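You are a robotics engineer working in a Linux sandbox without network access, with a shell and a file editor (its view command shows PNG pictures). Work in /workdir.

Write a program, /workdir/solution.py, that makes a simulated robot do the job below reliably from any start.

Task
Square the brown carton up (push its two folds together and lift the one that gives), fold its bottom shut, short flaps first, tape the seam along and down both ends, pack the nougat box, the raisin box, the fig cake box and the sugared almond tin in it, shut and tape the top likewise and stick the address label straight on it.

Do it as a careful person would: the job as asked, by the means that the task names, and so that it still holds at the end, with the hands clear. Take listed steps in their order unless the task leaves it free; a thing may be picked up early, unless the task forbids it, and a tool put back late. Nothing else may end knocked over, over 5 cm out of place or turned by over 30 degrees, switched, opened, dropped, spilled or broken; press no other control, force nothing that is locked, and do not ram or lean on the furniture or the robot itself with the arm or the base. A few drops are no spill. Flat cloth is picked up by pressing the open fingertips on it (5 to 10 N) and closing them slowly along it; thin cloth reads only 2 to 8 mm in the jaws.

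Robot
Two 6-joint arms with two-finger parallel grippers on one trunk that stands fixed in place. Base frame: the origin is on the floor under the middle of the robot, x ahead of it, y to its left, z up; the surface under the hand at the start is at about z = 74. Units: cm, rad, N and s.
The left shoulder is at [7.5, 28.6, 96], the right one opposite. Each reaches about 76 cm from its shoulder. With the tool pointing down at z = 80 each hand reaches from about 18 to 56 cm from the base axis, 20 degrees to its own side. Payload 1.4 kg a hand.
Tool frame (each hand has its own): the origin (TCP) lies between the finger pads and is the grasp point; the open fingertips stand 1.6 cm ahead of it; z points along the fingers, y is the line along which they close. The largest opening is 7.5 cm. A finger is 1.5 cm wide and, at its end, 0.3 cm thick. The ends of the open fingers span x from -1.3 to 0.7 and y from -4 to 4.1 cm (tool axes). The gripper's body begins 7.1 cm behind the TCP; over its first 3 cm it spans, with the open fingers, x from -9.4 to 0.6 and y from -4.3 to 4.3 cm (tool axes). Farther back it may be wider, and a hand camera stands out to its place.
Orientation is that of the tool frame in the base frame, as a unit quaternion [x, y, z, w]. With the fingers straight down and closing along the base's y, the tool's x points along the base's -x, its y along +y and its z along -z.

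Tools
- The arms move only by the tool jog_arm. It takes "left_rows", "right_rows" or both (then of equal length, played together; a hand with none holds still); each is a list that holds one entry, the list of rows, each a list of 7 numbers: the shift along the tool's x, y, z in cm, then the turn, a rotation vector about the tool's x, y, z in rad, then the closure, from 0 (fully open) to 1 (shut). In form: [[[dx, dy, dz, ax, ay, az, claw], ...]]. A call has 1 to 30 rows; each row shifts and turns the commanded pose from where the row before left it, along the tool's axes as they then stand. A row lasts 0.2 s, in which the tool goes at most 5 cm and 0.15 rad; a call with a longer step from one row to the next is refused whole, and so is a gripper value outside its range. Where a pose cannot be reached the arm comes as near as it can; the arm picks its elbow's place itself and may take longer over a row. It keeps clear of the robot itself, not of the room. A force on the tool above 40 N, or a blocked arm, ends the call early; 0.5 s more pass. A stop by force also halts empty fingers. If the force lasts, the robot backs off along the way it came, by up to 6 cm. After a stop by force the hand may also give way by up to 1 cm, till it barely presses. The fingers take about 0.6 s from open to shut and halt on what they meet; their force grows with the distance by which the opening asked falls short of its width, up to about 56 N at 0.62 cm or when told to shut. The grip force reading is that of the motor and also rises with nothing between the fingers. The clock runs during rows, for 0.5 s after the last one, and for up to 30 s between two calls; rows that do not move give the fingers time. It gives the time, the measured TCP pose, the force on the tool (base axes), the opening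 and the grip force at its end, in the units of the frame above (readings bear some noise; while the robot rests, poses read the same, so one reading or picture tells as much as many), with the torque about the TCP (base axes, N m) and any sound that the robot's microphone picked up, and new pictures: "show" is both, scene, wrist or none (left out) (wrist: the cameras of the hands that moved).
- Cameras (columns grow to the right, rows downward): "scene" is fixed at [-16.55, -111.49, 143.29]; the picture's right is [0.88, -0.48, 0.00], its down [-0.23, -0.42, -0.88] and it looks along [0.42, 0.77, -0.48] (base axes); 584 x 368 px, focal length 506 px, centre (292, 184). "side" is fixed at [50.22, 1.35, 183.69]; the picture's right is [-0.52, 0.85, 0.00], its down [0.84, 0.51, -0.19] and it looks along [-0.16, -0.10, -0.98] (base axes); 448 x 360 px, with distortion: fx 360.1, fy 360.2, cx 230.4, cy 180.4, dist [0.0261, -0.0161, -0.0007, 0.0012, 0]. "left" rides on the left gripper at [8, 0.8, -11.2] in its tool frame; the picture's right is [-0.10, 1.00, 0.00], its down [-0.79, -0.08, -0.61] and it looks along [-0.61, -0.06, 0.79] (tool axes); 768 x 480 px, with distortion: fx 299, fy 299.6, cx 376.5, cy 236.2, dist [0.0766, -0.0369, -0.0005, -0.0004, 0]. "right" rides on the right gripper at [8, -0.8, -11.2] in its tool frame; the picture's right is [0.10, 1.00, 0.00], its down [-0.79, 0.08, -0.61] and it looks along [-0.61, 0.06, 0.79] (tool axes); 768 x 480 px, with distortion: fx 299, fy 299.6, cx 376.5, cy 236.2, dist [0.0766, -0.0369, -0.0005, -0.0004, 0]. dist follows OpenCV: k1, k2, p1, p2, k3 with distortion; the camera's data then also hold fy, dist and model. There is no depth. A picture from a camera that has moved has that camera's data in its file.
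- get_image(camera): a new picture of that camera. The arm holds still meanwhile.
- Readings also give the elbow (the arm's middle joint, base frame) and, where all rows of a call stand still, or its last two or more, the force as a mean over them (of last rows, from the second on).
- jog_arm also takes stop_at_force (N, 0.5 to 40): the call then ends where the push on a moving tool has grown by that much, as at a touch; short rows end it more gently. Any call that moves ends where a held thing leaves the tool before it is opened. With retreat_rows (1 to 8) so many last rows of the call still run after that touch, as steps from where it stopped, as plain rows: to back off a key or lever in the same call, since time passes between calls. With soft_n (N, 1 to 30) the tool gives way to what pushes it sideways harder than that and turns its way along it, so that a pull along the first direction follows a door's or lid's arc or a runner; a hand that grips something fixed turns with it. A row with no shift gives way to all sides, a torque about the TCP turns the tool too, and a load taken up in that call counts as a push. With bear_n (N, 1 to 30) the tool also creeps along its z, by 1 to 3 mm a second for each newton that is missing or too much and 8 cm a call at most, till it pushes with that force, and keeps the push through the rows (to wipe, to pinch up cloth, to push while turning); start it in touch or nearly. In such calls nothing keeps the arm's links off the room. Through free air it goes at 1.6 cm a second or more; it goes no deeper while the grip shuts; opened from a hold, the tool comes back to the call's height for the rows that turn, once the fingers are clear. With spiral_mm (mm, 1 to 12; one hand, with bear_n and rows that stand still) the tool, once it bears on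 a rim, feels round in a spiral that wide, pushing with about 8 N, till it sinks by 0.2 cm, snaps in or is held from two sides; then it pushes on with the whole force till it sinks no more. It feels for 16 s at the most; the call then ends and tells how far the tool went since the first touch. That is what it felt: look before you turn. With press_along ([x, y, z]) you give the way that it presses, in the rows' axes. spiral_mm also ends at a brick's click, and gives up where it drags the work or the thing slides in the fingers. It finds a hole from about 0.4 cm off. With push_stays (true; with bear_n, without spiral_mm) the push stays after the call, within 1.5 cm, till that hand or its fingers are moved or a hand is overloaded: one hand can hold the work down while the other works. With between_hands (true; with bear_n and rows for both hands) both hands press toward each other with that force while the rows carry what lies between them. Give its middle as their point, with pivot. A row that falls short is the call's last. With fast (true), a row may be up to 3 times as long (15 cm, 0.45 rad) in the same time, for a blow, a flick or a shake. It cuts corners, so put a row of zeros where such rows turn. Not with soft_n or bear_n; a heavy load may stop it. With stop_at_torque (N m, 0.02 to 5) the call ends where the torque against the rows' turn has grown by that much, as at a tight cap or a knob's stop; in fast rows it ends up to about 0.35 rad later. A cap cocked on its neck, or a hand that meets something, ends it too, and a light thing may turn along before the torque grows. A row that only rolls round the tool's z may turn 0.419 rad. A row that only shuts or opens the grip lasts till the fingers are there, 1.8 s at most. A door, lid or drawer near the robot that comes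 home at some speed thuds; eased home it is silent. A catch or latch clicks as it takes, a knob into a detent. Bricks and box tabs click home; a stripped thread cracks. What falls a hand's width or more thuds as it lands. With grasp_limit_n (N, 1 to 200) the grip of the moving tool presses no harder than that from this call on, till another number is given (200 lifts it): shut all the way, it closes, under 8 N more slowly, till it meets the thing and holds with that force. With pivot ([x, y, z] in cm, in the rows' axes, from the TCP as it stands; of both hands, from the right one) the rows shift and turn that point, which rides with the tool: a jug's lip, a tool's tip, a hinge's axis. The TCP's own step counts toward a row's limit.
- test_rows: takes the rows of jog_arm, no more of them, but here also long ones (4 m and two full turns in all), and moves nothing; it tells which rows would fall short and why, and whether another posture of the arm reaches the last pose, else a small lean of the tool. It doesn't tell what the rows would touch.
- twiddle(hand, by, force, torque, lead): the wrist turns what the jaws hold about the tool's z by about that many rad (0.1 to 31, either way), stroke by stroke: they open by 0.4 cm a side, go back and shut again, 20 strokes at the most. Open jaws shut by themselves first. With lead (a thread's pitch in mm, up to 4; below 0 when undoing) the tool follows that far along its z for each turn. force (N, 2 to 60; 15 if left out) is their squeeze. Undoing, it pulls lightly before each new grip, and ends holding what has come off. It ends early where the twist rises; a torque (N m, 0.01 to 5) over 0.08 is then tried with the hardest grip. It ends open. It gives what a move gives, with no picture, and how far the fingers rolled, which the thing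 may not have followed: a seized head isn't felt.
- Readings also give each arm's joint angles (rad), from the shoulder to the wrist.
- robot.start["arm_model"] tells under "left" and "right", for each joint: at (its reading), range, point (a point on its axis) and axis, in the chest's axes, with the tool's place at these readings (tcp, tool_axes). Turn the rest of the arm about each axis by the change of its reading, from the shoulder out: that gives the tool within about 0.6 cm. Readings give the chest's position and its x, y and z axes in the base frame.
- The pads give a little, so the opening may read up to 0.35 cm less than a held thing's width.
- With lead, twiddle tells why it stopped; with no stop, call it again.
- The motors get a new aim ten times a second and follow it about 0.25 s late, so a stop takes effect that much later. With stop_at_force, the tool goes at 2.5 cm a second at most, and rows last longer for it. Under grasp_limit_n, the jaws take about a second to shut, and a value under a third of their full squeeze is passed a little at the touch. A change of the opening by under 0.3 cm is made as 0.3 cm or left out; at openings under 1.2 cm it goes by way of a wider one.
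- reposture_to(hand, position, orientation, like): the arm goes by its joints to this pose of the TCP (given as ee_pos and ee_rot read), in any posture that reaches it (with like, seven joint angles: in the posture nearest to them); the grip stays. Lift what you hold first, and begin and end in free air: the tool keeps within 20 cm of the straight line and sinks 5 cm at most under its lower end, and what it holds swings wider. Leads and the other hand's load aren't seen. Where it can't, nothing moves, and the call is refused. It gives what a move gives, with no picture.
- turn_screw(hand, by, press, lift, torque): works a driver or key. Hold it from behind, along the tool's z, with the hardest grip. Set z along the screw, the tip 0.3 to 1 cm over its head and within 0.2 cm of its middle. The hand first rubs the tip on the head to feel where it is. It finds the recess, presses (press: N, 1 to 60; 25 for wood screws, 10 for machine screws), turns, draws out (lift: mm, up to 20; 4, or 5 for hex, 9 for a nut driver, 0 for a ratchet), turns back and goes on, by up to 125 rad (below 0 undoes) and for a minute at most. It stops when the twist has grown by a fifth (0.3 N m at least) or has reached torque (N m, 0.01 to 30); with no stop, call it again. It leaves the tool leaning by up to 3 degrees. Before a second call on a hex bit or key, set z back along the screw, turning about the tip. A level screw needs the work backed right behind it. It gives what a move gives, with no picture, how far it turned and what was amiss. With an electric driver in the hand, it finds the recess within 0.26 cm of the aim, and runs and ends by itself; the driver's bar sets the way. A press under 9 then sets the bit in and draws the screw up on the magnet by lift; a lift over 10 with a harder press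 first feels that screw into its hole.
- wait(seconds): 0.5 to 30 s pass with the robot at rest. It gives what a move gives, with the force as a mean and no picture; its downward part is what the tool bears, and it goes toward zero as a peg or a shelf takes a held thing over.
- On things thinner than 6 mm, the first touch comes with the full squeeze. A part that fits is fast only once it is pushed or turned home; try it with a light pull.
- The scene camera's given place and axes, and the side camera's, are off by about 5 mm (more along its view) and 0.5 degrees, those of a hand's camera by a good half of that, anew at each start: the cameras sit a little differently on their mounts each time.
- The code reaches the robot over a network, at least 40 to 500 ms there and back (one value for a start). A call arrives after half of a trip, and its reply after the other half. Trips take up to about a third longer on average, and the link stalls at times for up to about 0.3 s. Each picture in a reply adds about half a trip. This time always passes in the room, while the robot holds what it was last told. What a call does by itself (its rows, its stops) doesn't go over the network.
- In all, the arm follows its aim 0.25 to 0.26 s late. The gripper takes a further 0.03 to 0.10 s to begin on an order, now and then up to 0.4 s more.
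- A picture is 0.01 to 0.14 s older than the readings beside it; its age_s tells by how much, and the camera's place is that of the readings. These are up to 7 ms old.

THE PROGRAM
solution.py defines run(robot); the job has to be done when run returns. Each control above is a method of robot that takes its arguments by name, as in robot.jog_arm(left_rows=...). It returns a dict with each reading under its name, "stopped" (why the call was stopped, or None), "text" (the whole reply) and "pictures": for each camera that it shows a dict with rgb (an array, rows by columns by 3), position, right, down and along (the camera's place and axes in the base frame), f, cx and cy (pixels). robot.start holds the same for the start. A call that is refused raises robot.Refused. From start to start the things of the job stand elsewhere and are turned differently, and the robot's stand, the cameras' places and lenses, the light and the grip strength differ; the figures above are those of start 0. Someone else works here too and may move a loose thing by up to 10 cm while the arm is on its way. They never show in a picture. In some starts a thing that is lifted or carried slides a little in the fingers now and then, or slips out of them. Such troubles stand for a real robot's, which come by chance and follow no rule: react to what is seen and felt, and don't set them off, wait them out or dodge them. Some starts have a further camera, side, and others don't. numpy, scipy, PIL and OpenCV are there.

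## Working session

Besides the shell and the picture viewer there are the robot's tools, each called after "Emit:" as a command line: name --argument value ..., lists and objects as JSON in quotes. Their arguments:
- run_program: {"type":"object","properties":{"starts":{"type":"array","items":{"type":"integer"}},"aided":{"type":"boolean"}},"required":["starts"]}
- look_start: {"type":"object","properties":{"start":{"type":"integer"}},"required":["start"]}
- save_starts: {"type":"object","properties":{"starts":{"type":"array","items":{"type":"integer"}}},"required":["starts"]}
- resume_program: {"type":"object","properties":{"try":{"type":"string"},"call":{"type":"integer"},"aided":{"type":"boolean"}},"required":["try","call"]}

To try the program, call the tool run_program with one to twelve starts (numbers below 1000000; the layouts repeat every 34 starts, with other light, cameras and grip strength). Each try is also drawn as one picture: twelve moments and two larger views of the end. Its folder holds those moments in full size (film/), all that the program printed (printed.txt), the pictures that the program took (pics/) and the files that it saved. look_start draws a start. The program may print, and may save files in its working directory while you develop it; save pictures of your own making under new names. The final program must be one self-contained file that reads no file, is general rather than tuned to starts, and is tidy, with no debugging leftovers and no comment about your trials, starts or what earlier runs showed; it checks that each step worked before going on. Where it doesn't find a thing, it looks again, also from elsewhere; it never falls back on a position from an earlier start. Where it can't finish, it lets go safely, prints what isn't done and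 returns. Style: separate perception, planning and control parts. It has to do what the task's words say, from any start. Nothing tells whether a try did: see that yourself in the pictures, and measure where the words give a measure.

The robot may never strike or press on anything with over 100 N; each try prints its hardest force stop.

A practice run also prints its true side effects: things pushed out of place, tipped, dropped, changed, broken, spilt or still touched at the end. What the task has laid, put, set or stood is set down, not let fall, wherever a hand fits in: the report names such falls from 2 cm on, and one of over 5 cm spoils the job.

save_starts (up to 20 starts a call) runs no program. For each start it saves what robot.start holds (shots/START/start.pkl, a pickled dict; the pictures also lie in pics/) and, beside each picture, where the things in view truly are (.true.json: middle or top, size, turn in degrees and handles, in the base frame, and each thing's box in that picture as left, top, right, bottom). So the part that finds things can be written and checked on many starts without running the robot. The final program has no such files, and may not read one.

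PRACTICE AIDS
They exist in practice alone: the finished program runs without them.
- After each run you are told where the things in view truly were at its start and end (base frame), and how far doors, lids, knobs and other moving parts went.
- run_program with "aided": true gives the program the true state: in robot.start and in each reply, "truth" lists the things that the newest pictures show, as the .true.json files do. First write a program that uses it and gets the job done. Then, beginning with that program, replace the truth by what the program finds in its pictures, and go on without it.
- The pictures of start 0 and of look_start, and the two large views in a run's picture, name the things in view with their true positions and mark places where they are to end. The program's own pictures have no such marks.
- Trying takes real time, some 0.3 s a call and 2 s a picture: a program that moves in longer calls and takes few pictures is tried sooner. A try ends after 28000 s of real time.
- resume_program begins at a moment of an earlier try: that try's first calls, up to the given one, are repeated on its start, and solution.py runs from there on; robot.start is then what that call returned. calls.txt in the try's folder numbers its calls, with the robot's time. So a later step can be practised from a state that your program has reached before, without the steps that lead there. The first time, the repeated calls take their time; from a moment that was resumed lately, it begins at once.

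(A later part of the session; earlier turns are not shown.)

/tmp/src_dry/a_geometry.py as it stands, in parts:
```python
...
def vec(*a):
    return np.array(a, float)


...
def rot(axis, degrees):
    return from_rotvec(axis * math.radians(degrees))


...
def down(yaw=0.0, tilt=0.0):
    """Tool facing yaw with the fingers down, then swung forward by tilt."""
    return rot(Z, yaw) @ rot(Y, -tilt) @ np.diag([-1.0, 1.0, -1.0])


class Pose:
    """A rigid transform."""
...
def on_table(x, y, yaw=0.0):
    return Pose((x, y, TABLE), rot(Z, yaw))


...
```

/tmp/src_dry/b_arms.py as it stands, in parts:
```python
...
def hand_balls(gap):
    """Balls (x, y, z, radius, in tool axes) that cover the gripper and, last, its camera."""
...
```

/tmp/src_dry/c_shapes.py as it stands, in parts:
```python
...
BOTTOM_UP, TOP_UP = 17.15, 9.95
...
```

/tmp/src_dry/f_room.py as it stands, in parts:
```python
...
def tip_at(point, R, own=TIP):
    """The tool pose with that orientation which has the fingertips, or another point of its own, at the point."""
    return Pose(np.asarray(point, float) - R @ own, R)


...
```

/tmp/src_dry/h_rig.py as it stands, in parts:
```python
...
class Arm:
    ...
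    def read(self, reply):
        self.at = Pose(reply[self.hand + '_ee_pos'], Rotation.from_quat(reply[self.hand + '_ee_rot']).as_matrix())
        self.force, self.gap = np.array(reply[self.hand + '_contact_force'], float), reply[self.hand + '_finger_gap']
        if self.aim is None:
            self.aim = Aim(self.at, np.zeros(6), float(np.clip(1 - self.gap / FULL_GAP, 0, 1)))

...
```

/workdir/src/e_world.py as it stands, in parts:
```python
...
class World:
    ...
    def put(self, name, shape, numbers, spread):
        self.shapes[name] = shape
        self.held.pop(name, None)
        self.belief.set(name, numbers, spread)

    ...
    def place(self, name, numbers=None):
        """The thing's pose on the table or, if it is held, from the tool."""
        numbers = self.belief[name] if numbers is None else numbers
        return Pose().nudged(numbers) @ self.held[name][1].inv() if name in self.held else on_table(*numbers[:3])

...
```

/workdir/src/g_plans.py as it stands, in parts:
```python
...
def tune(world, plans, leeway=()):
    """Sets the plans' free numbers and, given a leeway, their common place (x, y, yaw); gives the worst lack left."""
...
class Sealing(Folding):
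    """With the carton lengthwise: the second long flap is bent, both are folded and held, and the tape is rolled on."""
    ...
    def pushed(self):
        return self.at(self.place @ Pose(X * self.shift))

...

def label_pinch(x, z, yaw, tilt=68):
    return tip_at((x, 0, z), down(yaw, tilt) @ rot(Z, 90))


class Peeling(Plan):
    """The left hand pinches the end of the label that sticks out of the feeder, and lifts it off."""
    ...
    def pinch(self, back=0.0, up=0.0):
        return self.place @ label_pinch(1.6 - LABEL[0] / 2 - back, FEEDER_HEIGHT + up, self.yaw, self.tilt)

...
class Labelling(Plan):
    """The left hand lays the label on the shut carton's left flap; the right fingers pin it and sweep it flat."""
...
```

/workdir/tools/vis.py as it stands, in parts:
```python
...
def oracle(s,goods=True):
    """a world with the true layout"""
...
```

```bash
cd /workdir; cat src/c_shapes.py | head -90; cat tools/dry.py; cat tools/bg.sh; cat tools/plan1.py | head -60
```

```text
# ======================================================================================================================
# The things' shapes
# ======================================================================================================================
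LENGTH, WIDTH, HEIGHT, FLAP, BOARD = 22.0, 15.0, 9.6, 7.5, 0.35
HINGE_DROP = 0.4
TIN = 'sugared almond tin'
GOODS = {'nougat box': ((13.0, 5.2, 2.4), 'red'), 'fig cake box': ((8.0, 5.0, 3.0), 'green'),
         'raisin box': ((8.5, 5.0, 3.6), 'purple'), TIN: ((5.2, 5.2, 5.8), 'tin')}
LABEL, FEEDER_HEIGHT = (11.4, 7.6), 7.5
BOTTOM_UP, TOP_UP = 17.15, 9.95
LONG_WALL, SHORT_WALL = (WIDTH + BOARD) / 2, (LENGTH + BOARD) / 2
GUN_ROLLER, HANDLE_Y, HANDLE_WIDTH = Pose((10.1, -5.7, 2.9)), 3.05, 2.2


def rim(blocks):
    """Points along the blocks' edges."""
    t = np.linspace(0, 1, 6)[:, None, None]
    return np.vstack([b.pose @ ((b.form[2][:, 0] * t + b.form[2][:, 1] * (1 - t)) * b.half).reshape(-1, 3) for b in blocks])


def carton_blocks(middle, shear=0.0, upper=(0, 0, 0, 0), lower=(0, 0, 0, 0)):
    """Walls and flaps about the carton's middle (x along it); flaps at +x, +y, -x and -y, their angles inward."""
    c, s = cos_sin(shear)
    blocks = []
    for i in range(4):
        long = i % 2
        spine = Pose(vec(-s, c, 0) * WIDTH / 2, rot(Z, 90)) if long else Pose(X * LENGTH / 2, rot(Z, shear))
        wall = middle.spun(180 * (i // 2)) @ spine @ Pose(X * BOARD / 2)
        span, height = (LENGTH, HEIGHT) if long else (WIDTH, HEIGHT - 2 * HINGE_DROP)
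        blocks.append(Block(wall, (BOARD, span, height), 'brown'))
        for side, angles in ((1, upper), (-1, lower)):
            hinge = wall @ Pose(Z * side * height / 2, rot(Y, -side * angles[i]))
            blocks.append(Block(hinge @ Pose(Z * side * FLAP / 2), (BOARD, span - (0 if long else 1.0), FLAP), 'brown'))
    return blocks


def lying_carton(place, shear=88.0):
    """The carton on a long wall, x along its folds; the place is the middle of the flat one."""
    c, s = cos_sin(shear)
    return carton_blocks(place @ Pose((0, (WIDTH - WIDTH * s) / 2, BOARD + WIDTH * c / 2), np.array([Z, X, Y])), shear)


def standing_carton(hinge, place, shear, *flaps):
    """The carton with its upper flaps' hinges at that height: on its open top flaps, or on its shut bottom."""
    return carton_blocks(place @ Pose(Z * (hinge - HEIGHT / 2)), shear, flaps, [90 * (hinge == TOP_UP)] * 4)


def toppled_carton(place):
    """The carton on a short wall, with its shut bottom toward +x."""
    return carton_blocks(place @ Pose(Z * (SHORT_WALL + BOARD / 2), rot(Y, -90)), lower=[90] * 4)


def goods_blocks(name, foot):
    size, paint = GOODS[name]
    return [Block(foot @ Pose(Z * size[2] / 2), size, paint, DRUM if paint == 'tin' else BOX)]


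def label_blocks(height, foot):
    return [Block(foot @ Pose(Z * height), (*LABEL, 0.02), 'white')]


def feeder_blocks(foot):
    """The feeder with its label, from the table under the label's middle; the label comes out along -x."""
    return [*label_blocks(FEEDER_HEIGHT, foot), Block(foot @ Pose((2.95, 0, 3.8)), (10.9, 11.7, 7.1), 'dark')]


def gun_blocks(foot):
    """The tape gun, from the table under its reel: x from the handle to the roller, y to the blade's side."""
    reel, roller = foot @ Pose(Z * GUN_ROLLER.p[2]), foot @ GUN_ROLLER
    return [Block(reel, (10.4, 10.4, 4.8), 'reel', DRUM), Block(reel @ Pose(Z * 2.5), (7.15, 7.15, 0.3), 'red', DRUM),
            Block(roller @ Pose((-22.4, HANDLE_Y, 0)), (12.8, 1.95, 2.75), 'red'), Block(roller @ Pose((-0.6, 0.8, 0)), (3.6, 4.2, 5.4))]


def table_blocks(corner):
    """The table's top from its near left corner on, with covers on its far and right sides, which are not looked for."""
    return [Block(corner @ Pose((22, -52, -0.2)), (44, 104, 0.4), 'wood'),
            Block(corner @ Pose((44, -52, -0.2)), (2, 106, 0.9)), Block(corner @ Pose((22, -104, -0.2)), (46, 2, 0.9))]


def poster_blocks(foot):
    """The instruction board, from the middle of its lower edge."""
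    return [Block(foot @ Pose(R=rot(Y, -60.8)) @ Pose((15.1, 0, -0.1)), (30.2, 42.3, 0.3), 'paper')]
# dry.py "range(34)" [v]: the whole job on a kinematic stand-in, with true places
exec(open('/workdir/tools/vis.py').read())
import traceback
V=len(sys.argv)>2
class Fake:
    Refused=KeyError
    def __init__(s,k): s.start=pickle.load(open('/workdir/shots/%d/start.pkl'%[j for j in range(k%34,1000,34) if os.path.exists('/workdir/shots/%d/start.pkl'%j)][0],'rb'))
def note(s):
    if s.split(':')[0] not in [n.split(':')[0] for n in NOTES]: NOTES.append(s)
def jog(self,steps,options):
    global SIM,NC; SIM+=0.2*len(steps)+0.8; NC+=1; self.heard+='rip'
    where=sys._getframe(2).f_code.co_name; f=sys._getframe(2)
    while isinstance(f.f_locals.get('self'),(Rig,Eyes)): f=f.f_back
    tag='%s%d'%(f.f_code.co_name,f.f_lineno)+('<'+f.f_back.f_code.co_name if f.f_code.co_name in ('approach','roll') else '')
    for h in steps[0]:
        arm=self.arms[h]; q=np.array([solve_arm(h,s[h].pose)[0] for s in steps]); ms=[solve_arm(h,s[h].command) for s in steps]
        m=min(min(st,*(a-JOINT_LOW),*(JOINT_HIGH-a)) for a,st in ms)
        if m<0.0: note('%s %s J:%.2f'%(tag,h[0],m))
        if where!='travel':
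            room=self.room(h,None,('carton',*[n for n in CUR if n in self.world.shapes])); room.others=None; g=room.gaps(q)
            if g[:,:2].min()<-0.3: note('%s %s trunk:%.1f'%(tag,h[0],g[:,:2].min()))
            if g[:,3:].min()<0.2: note('%s %s thing:%.1f'%(tag,h[0],g[:,3:].min()))
        arm.aim=steps[-1][h]; arm.at=arm.aim.pose
        arm.gap=FULL_GAP*(1-arm.aim.claw) if arm.aim.claw<1 else f.f_locals.get('width',arm.gap if arm.weight else 0.3)
    a=arms_apart(*[np.array([solve_arm(h,s[h].command if h in s else self.arms[h].aim.command)[0] for s in steps]) for h in HANDS]).min()
    if a<1.5: note('%s apart:%.1f'%(tag,a))
Rig.jog=jog
def wait(self,t):
    global SIM; SIM+=t
Rig.wait=wait
Rig.skim=lambda self,h,way,reach,hover:(self.move(**{h:self.goal(h).shifted(way*1.8+Z*(TABLE+hover-(self.goal(h)@TIP)[2]))}),self.goal(h))[1]
def see(self,name,*hands,guesses=()):
    global NP; NP+=len(hands)+2
    if guesses: self.world.expect(name,*guesses[-1])
    return [1]
Eyes.see=see; Eyes.views=lambda *a:[]; World.colour=lambda *a:None; World.update=lambda *a:True
def survey(self):
    o=oracle(S); 
    for n in o.shapes: self.world.put(n,o.shapes[n],o.belief[n],[.3]*3)
    self.world.floor=TABLE; self.rest(*HANDS)
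Eyes.survey=survey
Skill.insist=lambda self,step,*a:step(*a)
_take=Handling.take
def take(self,plan,*a):
    CUR[:]=[plan.thing]
    if plan.wants(self.world).max()>2.5: note('take %s lack:%.0f'%(plan.thing[:3],plan.wants(self.world).max()))
    _take(self,plan,*a)
Handling.take=take
_sd=Handling.set_down
def sd(self,plan):
    CUR[:]=[plan.thing]
    if plan.thing!='gun': DID.append('%s(%.0f,%.0f)%s'%(plan.thing[:3],*plan.place.p[:2],'!%.0f'%plan.lack if plan.lack>1.5 else ''))
    _sd(self,plan)
Handling.set_down=sd
_st=Sliding.stroke
_dr=Skill.draw
def dr(self,move,width):
    CUR[:]=[move.thing]
    if move.thing=='gun': DID.append('draw%.0f/%.0f!%.0f'%(move.start.gap(move.place)[0],57*move.start.gap(move.place)[1],move.lack))
    _dr(self,move,width)
Skill.draw=dr
def st(self,w):
    r=_st(self,w); DID.append('slide%s%.1f'%(''.join(h[0] for h in r.points),r.shares[-1]) if r else 'NOSLIDE'); return r
Sliding.stroke=st
_bo=Bringing.options.__func__
Bringing.options=classmethod(lambda c,*a:(DID.append('bring'),_bo(c,*a))[1])
_route=Room.route
def route(self,a,b,spare):
    t=time.time(); r=_route(self,a,b,spare)
    if r is None and V: print('     no route',self.hand,spare,'%.1fs'%(time.time()-t),'q',a,b,'gaps',*[np.r_[g[:3],g[3:-1].min(),g[-1]] for g in self.gaps(np.array([a,b]))])
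    return r
Room.route=route
for S in eval(sys.argv[1]):
    NOTES,DID,CUR,SIM,NC,NP=[],[],[],0,0,0; t0=time.time(); job=Job(Fake(S))
    for words,action in job.steps():
        t=time.time(); s0=SIM
        if 'label' in words: CUR[:]=['feeder']
        try: action()
        except Trouble as e:
            tb=[f for f in traceback.extract_tb(e.__traceback__) if 'skills' in f.filename]
            NOTES.append('TROUBLE %s: %s (%s)'%(words,e,' '.join('%s%d'%(f.name,f.lineno) for f in tb))); break
        if V and words.startswith('find'): print({k:'%.0f %.0f %.0f !%.1f'%(*v.place.p[:2],v.place.yaw,v.lack) for k,v in vars(job.taping.schedule).items() if isinstance(v,Plan)})
        if V: print('   %-36s sim %3.0f cpu %.1f'%(words,SIM-s0,time.time()-t))
    print(S,'sim %.0f calls %d pics %d cpu %.0f'%(SIM,NC,NP,time.time()-t0),' '.join(DID),'|','; '.join(NOTES),flush=True)
#!/bin/bash
# background dry run on a frozen copy: bg.sh "range(34)"
rm -rf /tmp/src_dry; cp -r /workdir/src /tmp/src_dry; sed 's#/workdir/tools/vis.py#/tmp/vis_dry.py#' /workdir/tools/dry.py > /tmp/dry.py; sed 's#/workdir/src/#/tmp/src_dry/#' /workdir/tools/vis.py > /tmp/vis_dry.py
(nice python3 /tmp/dry.py "$1" > /tmp/dry1.txt 2>&1 &)
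exec(open('/workdir/tools/vis.py').read())
def show(p): return '%2.0f %3.0f %3.0f'%(*p.place.p[:2],p.place.yaw)
def why(W,p):
    """stance, hand and kind of the worst lack"""
    out=[]
    for i,st in enumerate(p.stances()):
        q=copy.copy(p); q.stances=lambda: [st]; q.footprints=lambda: []
        w=Plan.wants(q,W); names=[h[0]+k for h in HANDS if h in st for k in ('J','T','P','O','F')]+['apart']
        if w.max()>1.5: out.append('%d%s%.0f'%(i,names[w.argmax()],w.max()))
    q=copy.copy(p); q.stances=lambda: []
    w=Plan.wants(q,W)
    if w.size and w.max()>1.5: out.append(('edge' if w.argmax()%2 else 'thing')+':%.0f'%w.max())
    return ','.join(out)
if __name__=='__main__':
  for s in eval(sys.argv[1]):
    W=oracle(s); t0=time.time(); line='%2d'%s
    if 'g' in sys.argv[2]: W.belief.set('gun',(60,-150,0),(1,1,1))
    def go(tag,plans,lee):
        global line
        w=tune(W,plans,vec(*lee)); 
        if tag in sys.argv[2]:
            line+=' |%s %s w%.1f %s'%(tag,show(plans[0]),w,';'.join(why(W,p) for p in plans))
            if 'v' in sys.argv[2]: line+=' '+' '.join('%s=%.0f'%(k,getattr(p,k)) for p in plans for k in p.FREE)
        return plans[0]
    sq=go('S',[Squaring(on_table(49.5,-9,0))],(8,10,12))
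    if 'A' in sys.argv[2]: go('A',[Upending(on_table(41.5,-3.5,64),start=sq.fold@Pose((5.6,11,0))),Tucking(hinge=BOTTOM_UP)],(5,5,8))
    if 'B' in sys.argv[2] or 'T' in sys.argv[2]: b=go('B',[Sealing(on_table(46,-11,0),hinge=BOTTOM_UP,sequel=lambda p:Toppling(start=p))],(5,6,10))
    if 'T' in sys.argv[2]: t=go('T',[Toppling(on_table(51,-4,0),start=b.pushed.place@Pose(X))],(5,6,10)); go('R',[Righting(on_table(44,-4,10),start=t.place)],(5,6,10))
    if 'P' in sys.argv[2]: go('P',[Packing(on_table(40,-2.5,55))],(6,8,12))
    if 'a' in sys.argv[2]: go('a',[Tucking(on_table(41.5,-3.5,64),hinge=TOP_UP)],(5,5,8))
    if 'b' in sys.argv[2]: go('b',[Sealing(on_table(47,-12,0),hinge=TOP_UP,sequel=Labelling)],(5,6,10))
    print(line,'%.0fs'%(time.time()-t0),flush=True)
```

```bash
cd /workdir; cat src/e_world.py; cat dev/dbg.py
```

```text
# ======================================================================================================================
# Perception: where the things are, and how far the hands and cameras are from their readings
# ======================================================================================================================
class Belief:
    """Named groups of numbers with their means and their joint covariance."""

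    def __init__(self):
        self.mean, self.cov, self.slots = np.zeros(0), np.zeros((0, 0)), {}

    def __getitem__(self, name):
        return self.mean[self.slots[name]]

    def set(self, name, mean, spread):
        """Forgets what was known of the group and begins anew."""
        if name not in self.slots or len(self.slots[name]) != len(mean):
            self.slots[name] = np.arange(len(mean)) + len(self.mean)
            self.mean, self.cov = np.pad(self.mean, (0, len(mean))), np.pad(self.cov, (0, len(mean)))
        at = self.slots[name]
        self.mean[at], self.cov[at], self.cov[:, at] = mean, 0, 0
        self.loosen(name, spread)

    def loosen(self, name, spread):
        self.cov[self.slots[name], self.slots[name]] += np.square(spread)

    def spread(self, name):
        return np.sqrt(np.diag(self.cov)[self.slots[name]])

    def rows(self, name, slope=None):
        """The rows that give the group, or a linear function of it, from all the numbers."""
        rows = np.eye(len(self.mean))[self.slots[name]]
        return rows if slope is None else slope @ rows

    def revise(self, rows, before, change, after):
        """A function of the numbers (plus noise) had the covariance before; it has now shifted and has that after."""
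        gain = np.linalg.solve(before, rows @ self.cov).T
        self.mean, self.cov = self.mean + gain @ change, self.cov + gain @ (after - before) @ gain.T


def hand_slope(hand, read):
    """Shift and turn of the tool for a unit of each flaw: six joints' zeros, the arm's foot shifted and tilted."""
    axes, origins, _ = joint_axes(hand, solve_arm(hand, read)[0])
    axes, origins = np.r_[axes, [X, Y]], np.r_[origins, origins[:1], origins[:1]]
    return np.r_[np.c_[np.cross(axes, read.p - origins).T, np.eye(3)], np.c_[axes.T, np.zeros((3, 3))]]


class World:
    """The things on the table, each a shape with some unknown numbers (x, y and yaw first), and the robot's flaws."""
    WOBBLE = vec(0.2, 0.2, 0.2, 0.007, 0.007, 0.007)
    SLIDE = vec(0.5, 0.08, 0.5, 0.012, 0.06, 0.012)

    def __init__(self):
        self.belief, self.shapes, self.held, self.casts = Belief(), {}, {}, {}
        self.floor = TABLE + FEEDER_HEIGHT + 1
        for name in ('scene', 'side'):
            self.belief.set(name, np.zeros(6), [0.6] * 3 + [0.009] * 3)
        for hand, side in zip(HANDS, (1, -1)):
            self.belief.set(hand + ' camera', np.zeros(6), [0.25] * 3 + [0.005] * 3)
            self.belief.set(hand, np.zeros(11), (0.015, 0.015, 0.015, 0.05, 0.04, 0.05, 0.012, 0.012, 1.3, 1.3, 1.3))
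            for x, y, tilt in ((35, 25, 0), (45, 0, 30)):
                rows = self.belief.rows(hand, hand_slope(hand, Pose((x, y * side, 85), down(-20 * side, tilt)))[:3])
                before, noise = rows @ self.belief.cov @ rows.T, 0.7 ** 2 * np.eye(3)
                self.belief.revise(rows, before, np.zeros(3), before @ np.linalg.solve(before + noise, noise))

    def tool(self, hand, read):
        """Where the tool is when it reads so."""
        return read.nudged(hand_slope(hand, read) @ self.belief[hand])

    def reading(self, hand, pose):
        """What the tool reads when it is there."""
        read = pose
        for _ in range(2):
            read = pose.nudged(-hand_slope(hand, read) @ self.belief[hand])
        return read

    def camera(self, view):
        """The camera's pose, the rows that give its shift and turn from the flaws, and its spread beyond that."""
        if view.name not in HANDS:
            return view.pose.nudged(self.belief[view.name]), self.belief.rows(view.name), self.WOBBLE / 8
        hand, tool = view.name, self.tool(view.name, view.tool)
        pose = tool @ (view.tool.inv() @ view.pose).nudged(self.belief[hand + ' camera'])
        carry = np.eye(6)
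        carry[:3, 3:] = np.cross(np.eye(3), pose.p - tool.p).T
        rows = self.belief.rows(hand, carry @ hand_slope(hand, view.tool))
        return pose, rows + self.belief.rows(hand + ' camera', np.kron(np.eye(2), tool.R)), self.WOBBLE

    def put(self, name, shape, numbers, spread):
        self.shapes[name] = shape
        self.held.pop(name, None)
        self.belief.set(name, numbers, spread)

    def expect(self, name, place=None, spread=0.6, shape=None, rest=None):
        """The thing has come to about that place, or may have shifted; it may have another shape and further numbers."""
        place = place or self.place(name)
        rest = self.rest(name) if rest is None else rest
        turn = 1.0 if name == TIN else 3 * spread
        self.put(name, shape or self.shapes[name], (*place.p[:2], place.yaw, *rest), (spread, spread, turn, *np.full(len(rest), 3.0)))

    def bent(self, flaps, spread=10.0):
        """The standing carton's flaps (number: angle) have been bent."""
        for flap, angle in flaps.items():
            at = self.belief.slots['carton'][4 + flap]
            self.belief.mean[at], self.belief.cov[at, at] = angle, self.belief.cov[at, at] + spread ** 2

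    def guess(self, name):
        """The arguments of expect that bring the thing back, loosely, to what is now believed of it."""
        return self.place(name), 1.5, self.shapes[name], self.rest(name).copy()

    def take(self, name, hand, grip):
        """The thing rides on a tool, whose pose from it is the grip; its numbers are now how it has slid, in tool axes."""
        self.held[name] = hand, grip
        self.belief.set(name, np.zeros(6), self.SLIDE / 2)

    def remove(self, name):
        self.shapes.pop(name, None)
        self.held.pop(name, None)

    def place(self, name, numbers=None):
        """The thing's pose on the table or, if it is held, from the tool."""
        numbers = self.belief[name] if numbers is None else numbers
        return Pose().nudged(numbers) @ self.held[name][1].inv() if name in self.held else on_table(*numbers[:3])

    def swing(self, name):
        """How far a thing has turned in the jaws, if it is held."""
        return math.degrees(norm(self.belief[name][3:])) if name in self.held else 0.0

    def rest(self, name, numbers=None):
        """The thing's numbers beyond its place: for the carton its shear and, if it stands, its flaps' angles."""
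        return (self.belief[name] if numbers is None else numbers)[6 if name in self.held else 3:]

    def blocks_of(self, name, numbers=None):
        return self.shapes[name](self.place(name, numbers), *self.rest(name, numbers))

    def blocks(self, *save):
        """The blocks of all that stands on the table, save the named things."""
        return [block for name in self.shapes if name not in (*save, *self.held, 'table') for block in self.blocks_of(name)]

    def balance(self, view):
        """Takes the camera's colour cast from what the view shows of the table."""
        cast = self.casts.get(view.name, np.zeros(3))
        points = np.stack(np.meshgrid(np.arange(30, 70, 1.5), np.arange(-60, 42, 1.5), TABLE), -1).reshape(-1, 3)
        uv = view.project(points, self.camera(view)[0])
        tints = pick(view.tint, uv[view.inside(uv) & ~view.hidden(uv, 999)]) - TABLE_TINT
        for width in (0.2, 0.08):
            bare = (abs((tints - cast)[:, :2].sum(1)) < width) & (tints[:, 2] > -0.5)
            if bare.sum() > 150:
                cast = np.median(tints[bare], 0)
        view.cast = self.casts[view.name] = cast

    def fit(self, views, names):
        """Fits the named things and the cameras to the views; gives the fit, which learn() takes over."""
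        poses, camera_rows, wobbles = zip(*map(self.camera, views))
        cuts = np.cumsum([len(self.belief[name]) for name in names] + [6] * len(views))
        rows = np.vstack([self.belief.rows(name) for name in names] + list(camera_rows))
        mean = np.concatenate([self.belief[name] for name in names] + [np.zeros(6 * len(views))])
        cov = rows @ self.belief.cov @ rows.T + np.diag(np.concatenate([np.full(cuts[len(names) - 1], 0.002), *wobbles]) ** 2)
        rest = [Block(b.pose, 2 * b.half, None, b.form) for b in self.blocks(*names)]
        mounts = {v.name: (i, poses[i].inv() @ self.tool(v.name, v.tool)) for i, v in enumerate(views) if v.name in HANDS}
        built = {}

        def scene(numbers):
            groups = np.split(numbers, cuts[:-1])
            cameras, blocks = [p.nudged(v) for p, v in zip(poses, groups[len(names):])], []
            for name, group in zip(names, groups):
                key = (name, *group)
                if key not in built:
                    built[key] = self.blocks_of(name, group)
                if name in self.held:
                    i, mount = mounts[self.held[name][0]]
                    blocks += [block.moved(cameras[i] @ mount) for block in built[key]]
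                else:
                    blocks += built[key]
            return blocks + rest, cameras

        fit = Fit(views, scene, mean, cov)
        fit.owners = np.array([name for name in names for _ in self.blocks_of(name)])
        fit.numbers = dict(zip(names, np.split(fit.mean, cuts)))
        fit.revision = rows, cov, fit.mean - mean, fit.cov
        return fit

    def learn(self, fit):
        self.belief.revise(*fit.revision)

    def spare(self, points):
        """How far the points lie within the table's near and left edges."""
        return ((self.place('table').inv() @ points)[..., :2] * (1, -1)).min(-1)

    def places(self, name):
        """The places, a centimetre apart, where the thing may be."""
        grid = np.stack(np.meshgrid(np.arange(14.0, 92), np.arange(-85.0, 70), TABLE + 1), -1).reshape(-1, 3)
        if name == 'table':
            return grid[(grid[:, 0] < 45) & (grid[:, 1] > 20), :2]
        if 'table' in self.shapes:
            grid = grid[self.spare(grid) > 0]
        for block in self.blocks(name):
            grid = grid[block.distance(grid) > 1]
        return grid[:, :2]

    def search(self, views, name, likeness, yaws):
        """The places (x, y, yaw) all over the table at which the colours best suit the likeness."""
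        return search(views, [self.camera(view)[0] for view in views], likeness(on_table(0, 0)), self.places(name), yaws)

    def elsewhere(self, views, name, guesses):
        """Rounds of guesses that differ from these in their place: the same, wherever the colours suit, and all round."""
        shifted = lambda shift: [(place.shifted(shift), 2.0, shape, rest) for place, _, shape, rest in guesses]
        yield shifted(0)
        if name in LOOKS:
            place, _, shape, rest = guesses[-1]
            likeness, yaws = (partial(hull, shape, rest), place.yaw + np.arange(-60, 61, 10)) if name == 'carton' else LOOKS[name][1:3]
            yield [(on_table(*numbers), 2.0, shape, rest) for numbers in self.search(views, name, likeness, yaws)]
        for reach, count in ((4.5, 5), (9, 9)):
            yield from (shifted(reach * vec(*cos_sin(way), 0)) for way in np.arange(count) * 360 / count)

    def update(self, views, name, guesses=()):
        """Fits a thing as expected, or as in one of the guesses (arguments of expect), and elsewhere if it does not
        show well so; what the hands that look hold is fitted with it. Gives the fit if the thing shows."""
        held = [thing for thing, (hand, _) in self.held.items() if hand in [view.name for view in views]]
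        for thing in held:
            self.belief.loosen(thing, self.SLIDE)
        before, tries = (self.belief, self.shapes[name]), []
        rounds = itertools.chain([guesses or [None]], self.elsewhere(views, name, guesses or [self.guess(name)]))
        for later, batch in enumerate(rounds):
            for guess in batch:
                self.belief, self.shapes[name] = copy.deepcopy(before[0]), before[1]
                if guess:
                    self.expect(name, *guess)
                if later:
                    self.belief.loosen(name, np.r_[0, 0, 0, np.full(len(self.rest(name)), 6)])
                fit = self.fit(views, [name, *held])
                amount, share = fit.support(name)
                tries.append((amount * share * (1 if later else 1.15), share, fit, self.belief, self.shapes[name]))
            _, share, fit, self.belief, self.shapes[name] = max(tries, key=lambda tried: tried[0])
            if share > (0.6 if later < 2 else 0.5):
                break
        if not fit.shows(name):
            self.belief, self.shapes[name] = before
            return None
        self.learn(fit)
        for thing in held:
            if not fit.shows(thing):
                self.refit_held(views, thing, fit.support(thing)[0])
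        return fit

    def refit_held(self, views, name, amount):
        """Tries whether more of a held thing shows if it has swung far round in the jaws."""
        before, tries = self.belief, []
        for swing in (-0.9, -0.6, -0.3, 0.3, 0.6, 0.9):
            self.belief = copy.deepcopy(before)
            self.belief.set(name, np.r_[Z * 0.5, Y * swing], 1.5 * self.SLIDE)
            tries.append((self.fit(views, [name]), self.belief))
        fit, self.belief = max(tries, key=lambda tried: np.prod(tried[0].support(name)))
        if fit.shows(name) and fit.support(name)[0] > 1.3 * amount:
            self.learn(fit)
        else:
            self.belief = before

    def colour(self, views, paint, points):
        """The share of the points, over the views that show them, that have the colour; None if too few show."""
        shares = []
        for view in views:
            pose = self.camera(view)[0]
            uv = view.project(points, pose)
            distance = norm(points - pose.p)
            clear = np.min([block.entry(pose.p, points) for block in self.blocks()], 0) > 1 - 0.6 / distance
            shares += list(pick(view.paint(paint), uv)[view.inside(uv) & ~view.hidden(uv, distance) & clear])
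        return float(np.mean(shares)) if len(shares) > len(points) / 5 else None

    def find(self, views, name):
        """Looks for a thing all over the table; True if it is there."""
        shape, likeness, yaws, twins = LOOKS[name]
        spread = (1.5, 1.5, 1.0 if len(yaws) == 1 else 6.0)
        tries = []
        for numbers in self.search(views, name, likeness, yaws):
            for twin in twins:
                self.put(name, shape, numbers + (0, 0, twin), spread)
                tries.append((self.fit(views, [name]), numbers + (0, 0, twin)))
        tries = [(fit, numbers) for fit, numbers in tries if fit.shows(name)]
        self.shapes.pop(name, None)
        if tries:
            fit, numbers = max(tries, key=lambda tried: tried[0].score * tried[0].support(name)[1])
            self.put(name, shape, numbers, spread)
            self.learn(fit)
        return bool(tries)


def hull(shape, rest, foot):
    """The box round the carton in one of its shapes."""
    points = rim(shape(Pose(), *rest))
    return [Block(foot @ Pose((points.min(0) + points.max(0)) / 2), np.ptp(points, axis=0), 'brown')]


def tin_likeness(foot):
    size = GOODS[TIN][0]
    return [Block(foot @ Pose(Z * size[2] / 2), size, 'gold', DRUM)]


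# For each thing: its shape, the likeness that is searched for, the yaws to try, and turns that leave the likeness alike.
LOOKS = {
    'carton': (lying_carton, partial(hull, lying_carton, ()), range(-90, 90, 6), (0, 180)),
    'table': (table_blocks, table_blocks, [0], [0]),
    'gun': (gun_blocks, gun_blocks, range(-180, 180, 10), [0]),
    'poster': (poster_blocks, poster_blocks, range(-24, 25, 6), [0]),
    'feeder': (feeder_blocks, feeder_blocks, range(-60, 61, 12), [0]),
    **{name: (partial(goods_blocks, name), partial(goods_blocks, name), range(-90, 90, 12), [0]) for name in GOODS},
    TIN: (partial(goods_blocks, TIN), tin_likeness, [0], [0]),
}


# ---- development only
import json, pickle, time, base64, zlib, re, sys, traceback
np.set_printoptions(precision=1, suppress=True, linewidth=200)
NOW = [0]
LOG, TRUTH, STATES, CALLS, T0 = [], {}, {}, [0], time.time()
TRACE = open('trace.txt', 'w')
def tidy(s): return re.sub(r'(?<=\d)\.(?=[ \]])', '', re.sub(r'\[ +', '[', re.sub(' +', ' ', s)))
def say(*a, loud=False):
    s = tidy('#%d ' % CALLS[0] + ' '.join('%.2f' % v if isinstance(v, float) else str(v) for v in a))
    TRACE.write(s + '\n'); TRACE.flush()
    if loud: print(s)
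def _truths(reply):
    for t in reply.get('truth') or []:
        TRUTH[t['name'].replace('brown carton ', '').replace('brown carton', 'front wall')] = dict(t, call=CALLS[0])
def _where():
    f, o = sys._getframe(2), []
    while f and len(o) < 3:
        if not isinstance(f.f_locals.get('self'), Rig) and f.f_code.co_name[0] not in '<_': o.append('%s:%d' % (f.f_code.co_name, f.f_lineno))
        f = f.f_back
    return ' '.join(o)
_call = Rig.call
def _dcall(self, name, **args):
    r = _call(self, name, **args); CALLS[0] += 1; _truths(r); NOW[0] = r.get('time', NOW[0])
    LOG.append(dict({k: v for k, v in r.items() if k not in ('pictures', 'text')}, call=CALLS[0], name=name, args=args, where=_where(), real=time.time() - T0,
                    err={h: a.error for h, a in self.arms.items()}, flaws={h: self.world.belief[h].copy() for h in HANDS}))
    for k, v in r.items():
        if 'out of reach' in k: say('!!', k[:5], str(v)[:110], _where(), loud=True)
    if r.get('stopped'): say('!!', r['stopped'][:110], _where(), loud=True)
    if r.get('heard'): say('heard', r['heard'])
    for c, p in (r.get('pictures') or {}).items():
        cv2.imwrite('c%03d_%s.png' % (CALLS[0], c), p['rgb'][:, :, ::-1])
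        json.dump({k: np.asarray(v).tolist() for k, v in p.items() if k != 'rgb'}, open('c%03d_%s.json' % (CALLS[0], c), 'w'))
    return r
Rig.call = _dcall
_jog = Rig.jog
def _djog(self, *a):
    try: _jog(self, *a)
    finally: LOG[-1]['err'] = {h: a.error for h, a in self.arms.items()}
Rig.jog = _djog
_init = Rig.__init__
def _dinit(self, robot, world):
    if robot.start['time'] < 0.5: return _init(self, robot, world)
    self.robot, self.world, self.heard, self.arms = robot, world, '', {hand: Arm(hand) for hand in HANDS}
Rig.__init__ = _dinit
def true_state():
    """middle pose (z toward the top), shear, top flaps, bottom flaps of the newest truth; None if too few parts"""
    T = {k: v for k, v in TRUTH.items() if v['call'] >= CALLS[0] - 3}
    th = next((T[k]['now'] for k in ('left wall', 'right wall') if k in T), None)
    if th is None: return None
    cs = cos_sin; d = vec(-cs(th)[0], cs(th)[1], 0); n = vec(cs(th)[1], cs(th)[0], 0); a, b = [], []
    for w, (c, out) in {'front': (vec(0, -7.5, 0), -Y), 'back': (vec(0, -7.5, 0) + 15 * d, Y), 'left': (vec(11, -7.5, 0) + 7.5 * d, n), 'right': (vec(-11, -7.5, 0) + 7.5 * d, -n)}.items():
        if w + ' wall' in T: a.append(c); b.append(T[w + ' wall']['centre'])
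        for end, sg in (('bottom', -1), ('top', 1)):
            t = T.get('%s %s flap' % (w, end))
            if t: co, si = cs(t['now']); a.append(c + Z * sg * ((4.8 if w in ('front', 'back') else 4.4) + 3.75 * co) - out * 3.75 * si); b.append(t['centre'])
    if len(a) < 4: return None
    a, b = np.array(a), np.array(b, float); R = Rotation.align_vectors(b - b.mean(0), a - a.mean(0))[0].as_matrix(); K = Pose(b.mean(0) - R @ a.mean(0), R)
    fl = lambda end: np.array([T.get('%s %s flap' % (w, end), {}).get('now', np.nan) for w in ('left', 'back', 'right', 'front')])
    return K @ Pose((-7.5 * cs(th)[0], -7.5 + 7.5 * cs(th)[1], 0)), 90 - th, fl('top'), fl('bottom')
def true_text(name='carton'):
    if name != 'carton':
        t = TRUTH.get({'gun': 'red tape gun', 'feeder': 'address label', 'label': 'address label'}.get(name, name))
        return '' if not t or t['call'] < CALLS[0] - 14 else 'TRUE %s y%s t%s' % (np.array(t['centre']), t.get('yaw'), t.get('tilt'))
    st = true_state()
    if not st: return ''
    M, sh, top, bot = st; up = M.R[2, 2]
    if abs(up) > 0.9: return 'TRUE %s yaw %.0f sh %.0f up%s low%s' % (M.p, M.yaw, sh * np.sign(up), *[f.round() for f in ((top, bot) if up > 0 else (bot[[0, 3, 2, 1]], top[[0, 3, 2, 1]]))])
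    return 'TRUE %s z-axis %.0f/%.0f sh %.0f T%s B%s' % (M.p, heading(M.R[:, 2]), math.degrees(math.asin(up)), sh, top.round(), bot.round())
#FLAT
def _flat(v):
    if isinstance(v, partial): return ('PARTIAL', _flat(v.func), _flat(list(v.args)), _flat(v.keywords))
    if callable(v) and hasattr(v, '__qualname__'): return ('NAME', v.__qualname__)
    if type(v).__name__ in globals() and hasattr(v, '__dict__'): return ('OBJ', type(v).__name__, _flat({k: x for k, x in vars(v).items() if k not in ('robot', 'rig', 'world', 'eyes', 'last', 'skills')}))
    if isinstance(v, dict): return {k: _flat(x) for k, x in v.items()}
    if isinstance(v, list): return [_flat(x) for x in v]
    if v is BOX or v is DRUM: return ('NAME', 'BOX' if v is BOX else 'DRUM')
    if isinstance(v, tuple): return ('TUPLE', [_flat(x) for x in v])
    return v
def _unflat(v):
    if isinstance(v, tuple) and v and isinstance(v[0], str):
        if v[0] == 'PARTIAL': return partial(_unflat(v[1]), *_unflat(v[2]), **_unflat(v[3]))
        if v[0] == 'NAME': return eval(v[1], globals())
        if v[0] == 'TUPLE': return tuple(_unflat(v[1]))
        if v[0] == 'OBJ': o = object.__new__(globals()[v[1]]); vars(o).update(_unflat(v[2])); return o
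    if isinstance(v, dict): return {k: _unflat(x) for k, x in v.items()}
    if isinstance(v, list): return [_unflat(x) for x in v]
    return v
#FLAT
def _parts(job): return (job.world, job.rig, *job.skills)
def mark(job, name):
    STATES[name] = dict(call=CALLS[0], name=name, parts=[_flat(o)[2] for o in _parts(job)], truth=dict(TRUTH),
                        key=(NOW[0], job.rig.arms['left'].at.p, job.rig.arms['right'].at.p))
    pickle.dump(STATES, open('states.pkl', 'wb')); pickle.dump(LOG, open('log.pkl', 'wb'))
    say('== mark', name, 'sim %.0f real %.0f' % (next((r['time'] for r in LOG[::-1] if 'time' in r), 0), time.time() - T0))
def restore(job):
    st = job.rig.robot.start
    if st['time'] < 0.5: return None
    s = min(pickle.loads(zlib.decompress(base64.b64decode(RESUME))), key=lambda s: abs(s['key'][0] - st['time']) + norm(np.array(s['key'][1]) - st['left_ee_pos']) + norm(np.array(s['key'][2]) - st['right_ee_pos']))
    for o, part in zip(_parts(job), s['parts']): vars(o).update(_unflat(part))
    for skill in job.skills: skill.schedule = job.skills[0].schedule
    job.rig.take(job.rig.robot.start); CALLS[0] = s['call']; NOW[0] = st['time']; TRUTH.update(s['truth'])
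    return s['name']
_find, _update = World.find, World.update
def _dfind(self, views, name, *a, **k):
    t = time.time(); ok = _find(self, views, name, *a, **k)
    say('find', name, self.belief[name] if ok else 'NONE', true_text(name), '%.0fs' % (time.time() - t)); return ok
def _dupdate(self, views, name, guesses=()):
    t = time.time(); before = self.belief[name].copy()
    pickle.dump(_flat([self, name, list(guesses), [(v.name, getattr(v, 'tool', None), v.arms, v.cast, v.call) for v in views]]), open('fit%03d.pkl' % CALLS[0], 'wb'))
    fit = _update(self, views, name, guesses)
    say('see', name, ''.join(v.name[0] for v in views), before, '->', *((self.belief[name], '%.0f %.2f' % fit.support(name)) if fit else ('NONE',)), true_text(name),
        *['%s %s %.0f %.2f' % (n, self.belief[n] * (1, 1, 1, 57, 57, 57), *fit.support(n)) for n in self.held if fit and n in fit.numbers], '%.0fs' % (time.time() - t))
    return fit
World.find, World.update = _dfind, _dupdate
_view = Rig.view
def _dview(self, *a):
    v = _view(self, *a); v.call = CALLS[0]; return v
Rig.view = _dview
_check = check
def check(condition, trouble):
    if not condition: say('TROUBLE', trouble, _where(), true_text(), loud=True)
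    _check(condition, trouble)
```

```bash
cd /workdir; cat > /tmp/pk.py <<'E'
exec(open('/workdir/tools/vis.py').read())
for s in (16,19,23,27,2):
    W=oracle(s)
    se=Sealing(on_table(47,-12,0),hinge=TOP_UP,sequel=Labelling); tune(W,[se],vec(5,6,10))
    pl=se.pushed.place@Pose(X*0.5)
    W.put('carton',partial(standing_carton,TOP_UP),(*pl.p[:2],pl.yaw,0,90,90,90,90),[.3]*8)
    out=[]
    for roll in (90,-90):
        label_pinch=lambda x,z,yaw,tilt=68: tip_at((x, 0, z), down(yaw, tilt) @ rot(Z, roll))
        globals()['label_pinch']=label_pinch
        p=Peeling(W.place('feeder')); tune(W,[p])
        l=Labelling(pl,yaw=p.yaw); tune(W,[l])
        out.append('roll %d peel %.1f (yaw %.0f tilt %.0f) lab %.1f cam %s'%(roll,p.lack,p.yaw,p.tilt,l.lack,(p.pinch()@hand_balls(0)[-1,:3]).round()))
    globals()['label_pinch']=lambda x,z,yaw,tilt=68: tip_at((x, 0, z), down(yaw, tilt) @ rot(Z, 90))
    print(s,'feeder',W.belief['feeder'].round(),'carton',W.belief['carton'][:3].round(),'lack %.1f'%se.lack,out)
E
time python3 /tmp/pk.py
```

```text
16 feeder [55.  3. 16.] carton [ 57. -13.  -3.] lack 1.8 ['roll 90 peel 1.5 (yaw -21 tilt 64) lab 1.3 cam [40. 11. 87.]', 'roll -90 peel 0.4 (yaw -12 tilt 77) lab 1.3 cam [39. -8. 85.]']
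19 feeder [59.  1. 25.] carton [ 56. -15.  -4.] lack 2.2 ['roll 90 peel 6.8 (yaw -7 tilt 67) lab 0.2 cam [41.  4. 87.]', 'roll -90 peel 2.6 (yaw -24 tilt 71) lab 0.2 cam [43. -9. 86.]']
23 feeder [60. -4. 22.] carton [ 55. -19.  -8.] lack 1.7 ['roll 90 peel 6.8 (yaw -4 tilt 67) lab 0.4 cam [41. -1. 87.]', 'roll -90 peel 2.6 (yaw -24 tilt 70) lab 0.4 cam [ 43. -13.  86.]']
27 feeder [63.  4. 14.] carton [ 57. -12.  -3.] lack 1.8 ['roll 90 peel 6.0 (yaw -4 tilt 72) lab 0.0 cam [45. 10. 86.]', 'roll -90 peel 0.9 (yaw -15 tilt 61) lab 0.0 cam [47. -5. 88.]']
2 feeder [55.  3.  0.] carton [ 57. -13.  -4.] lack 1.8 ['roll 90 peel 2.4 (yaw 2 tilt 57) lab 0.1 cam [39. 11. 89.]', 'roll -90 peel 2.4 (yaw -9 tilt 57) lab 0.1 cam [39. -4. 89.]']
real	0m31.596s
user	0m31.401s
sys	0m0.064s
```

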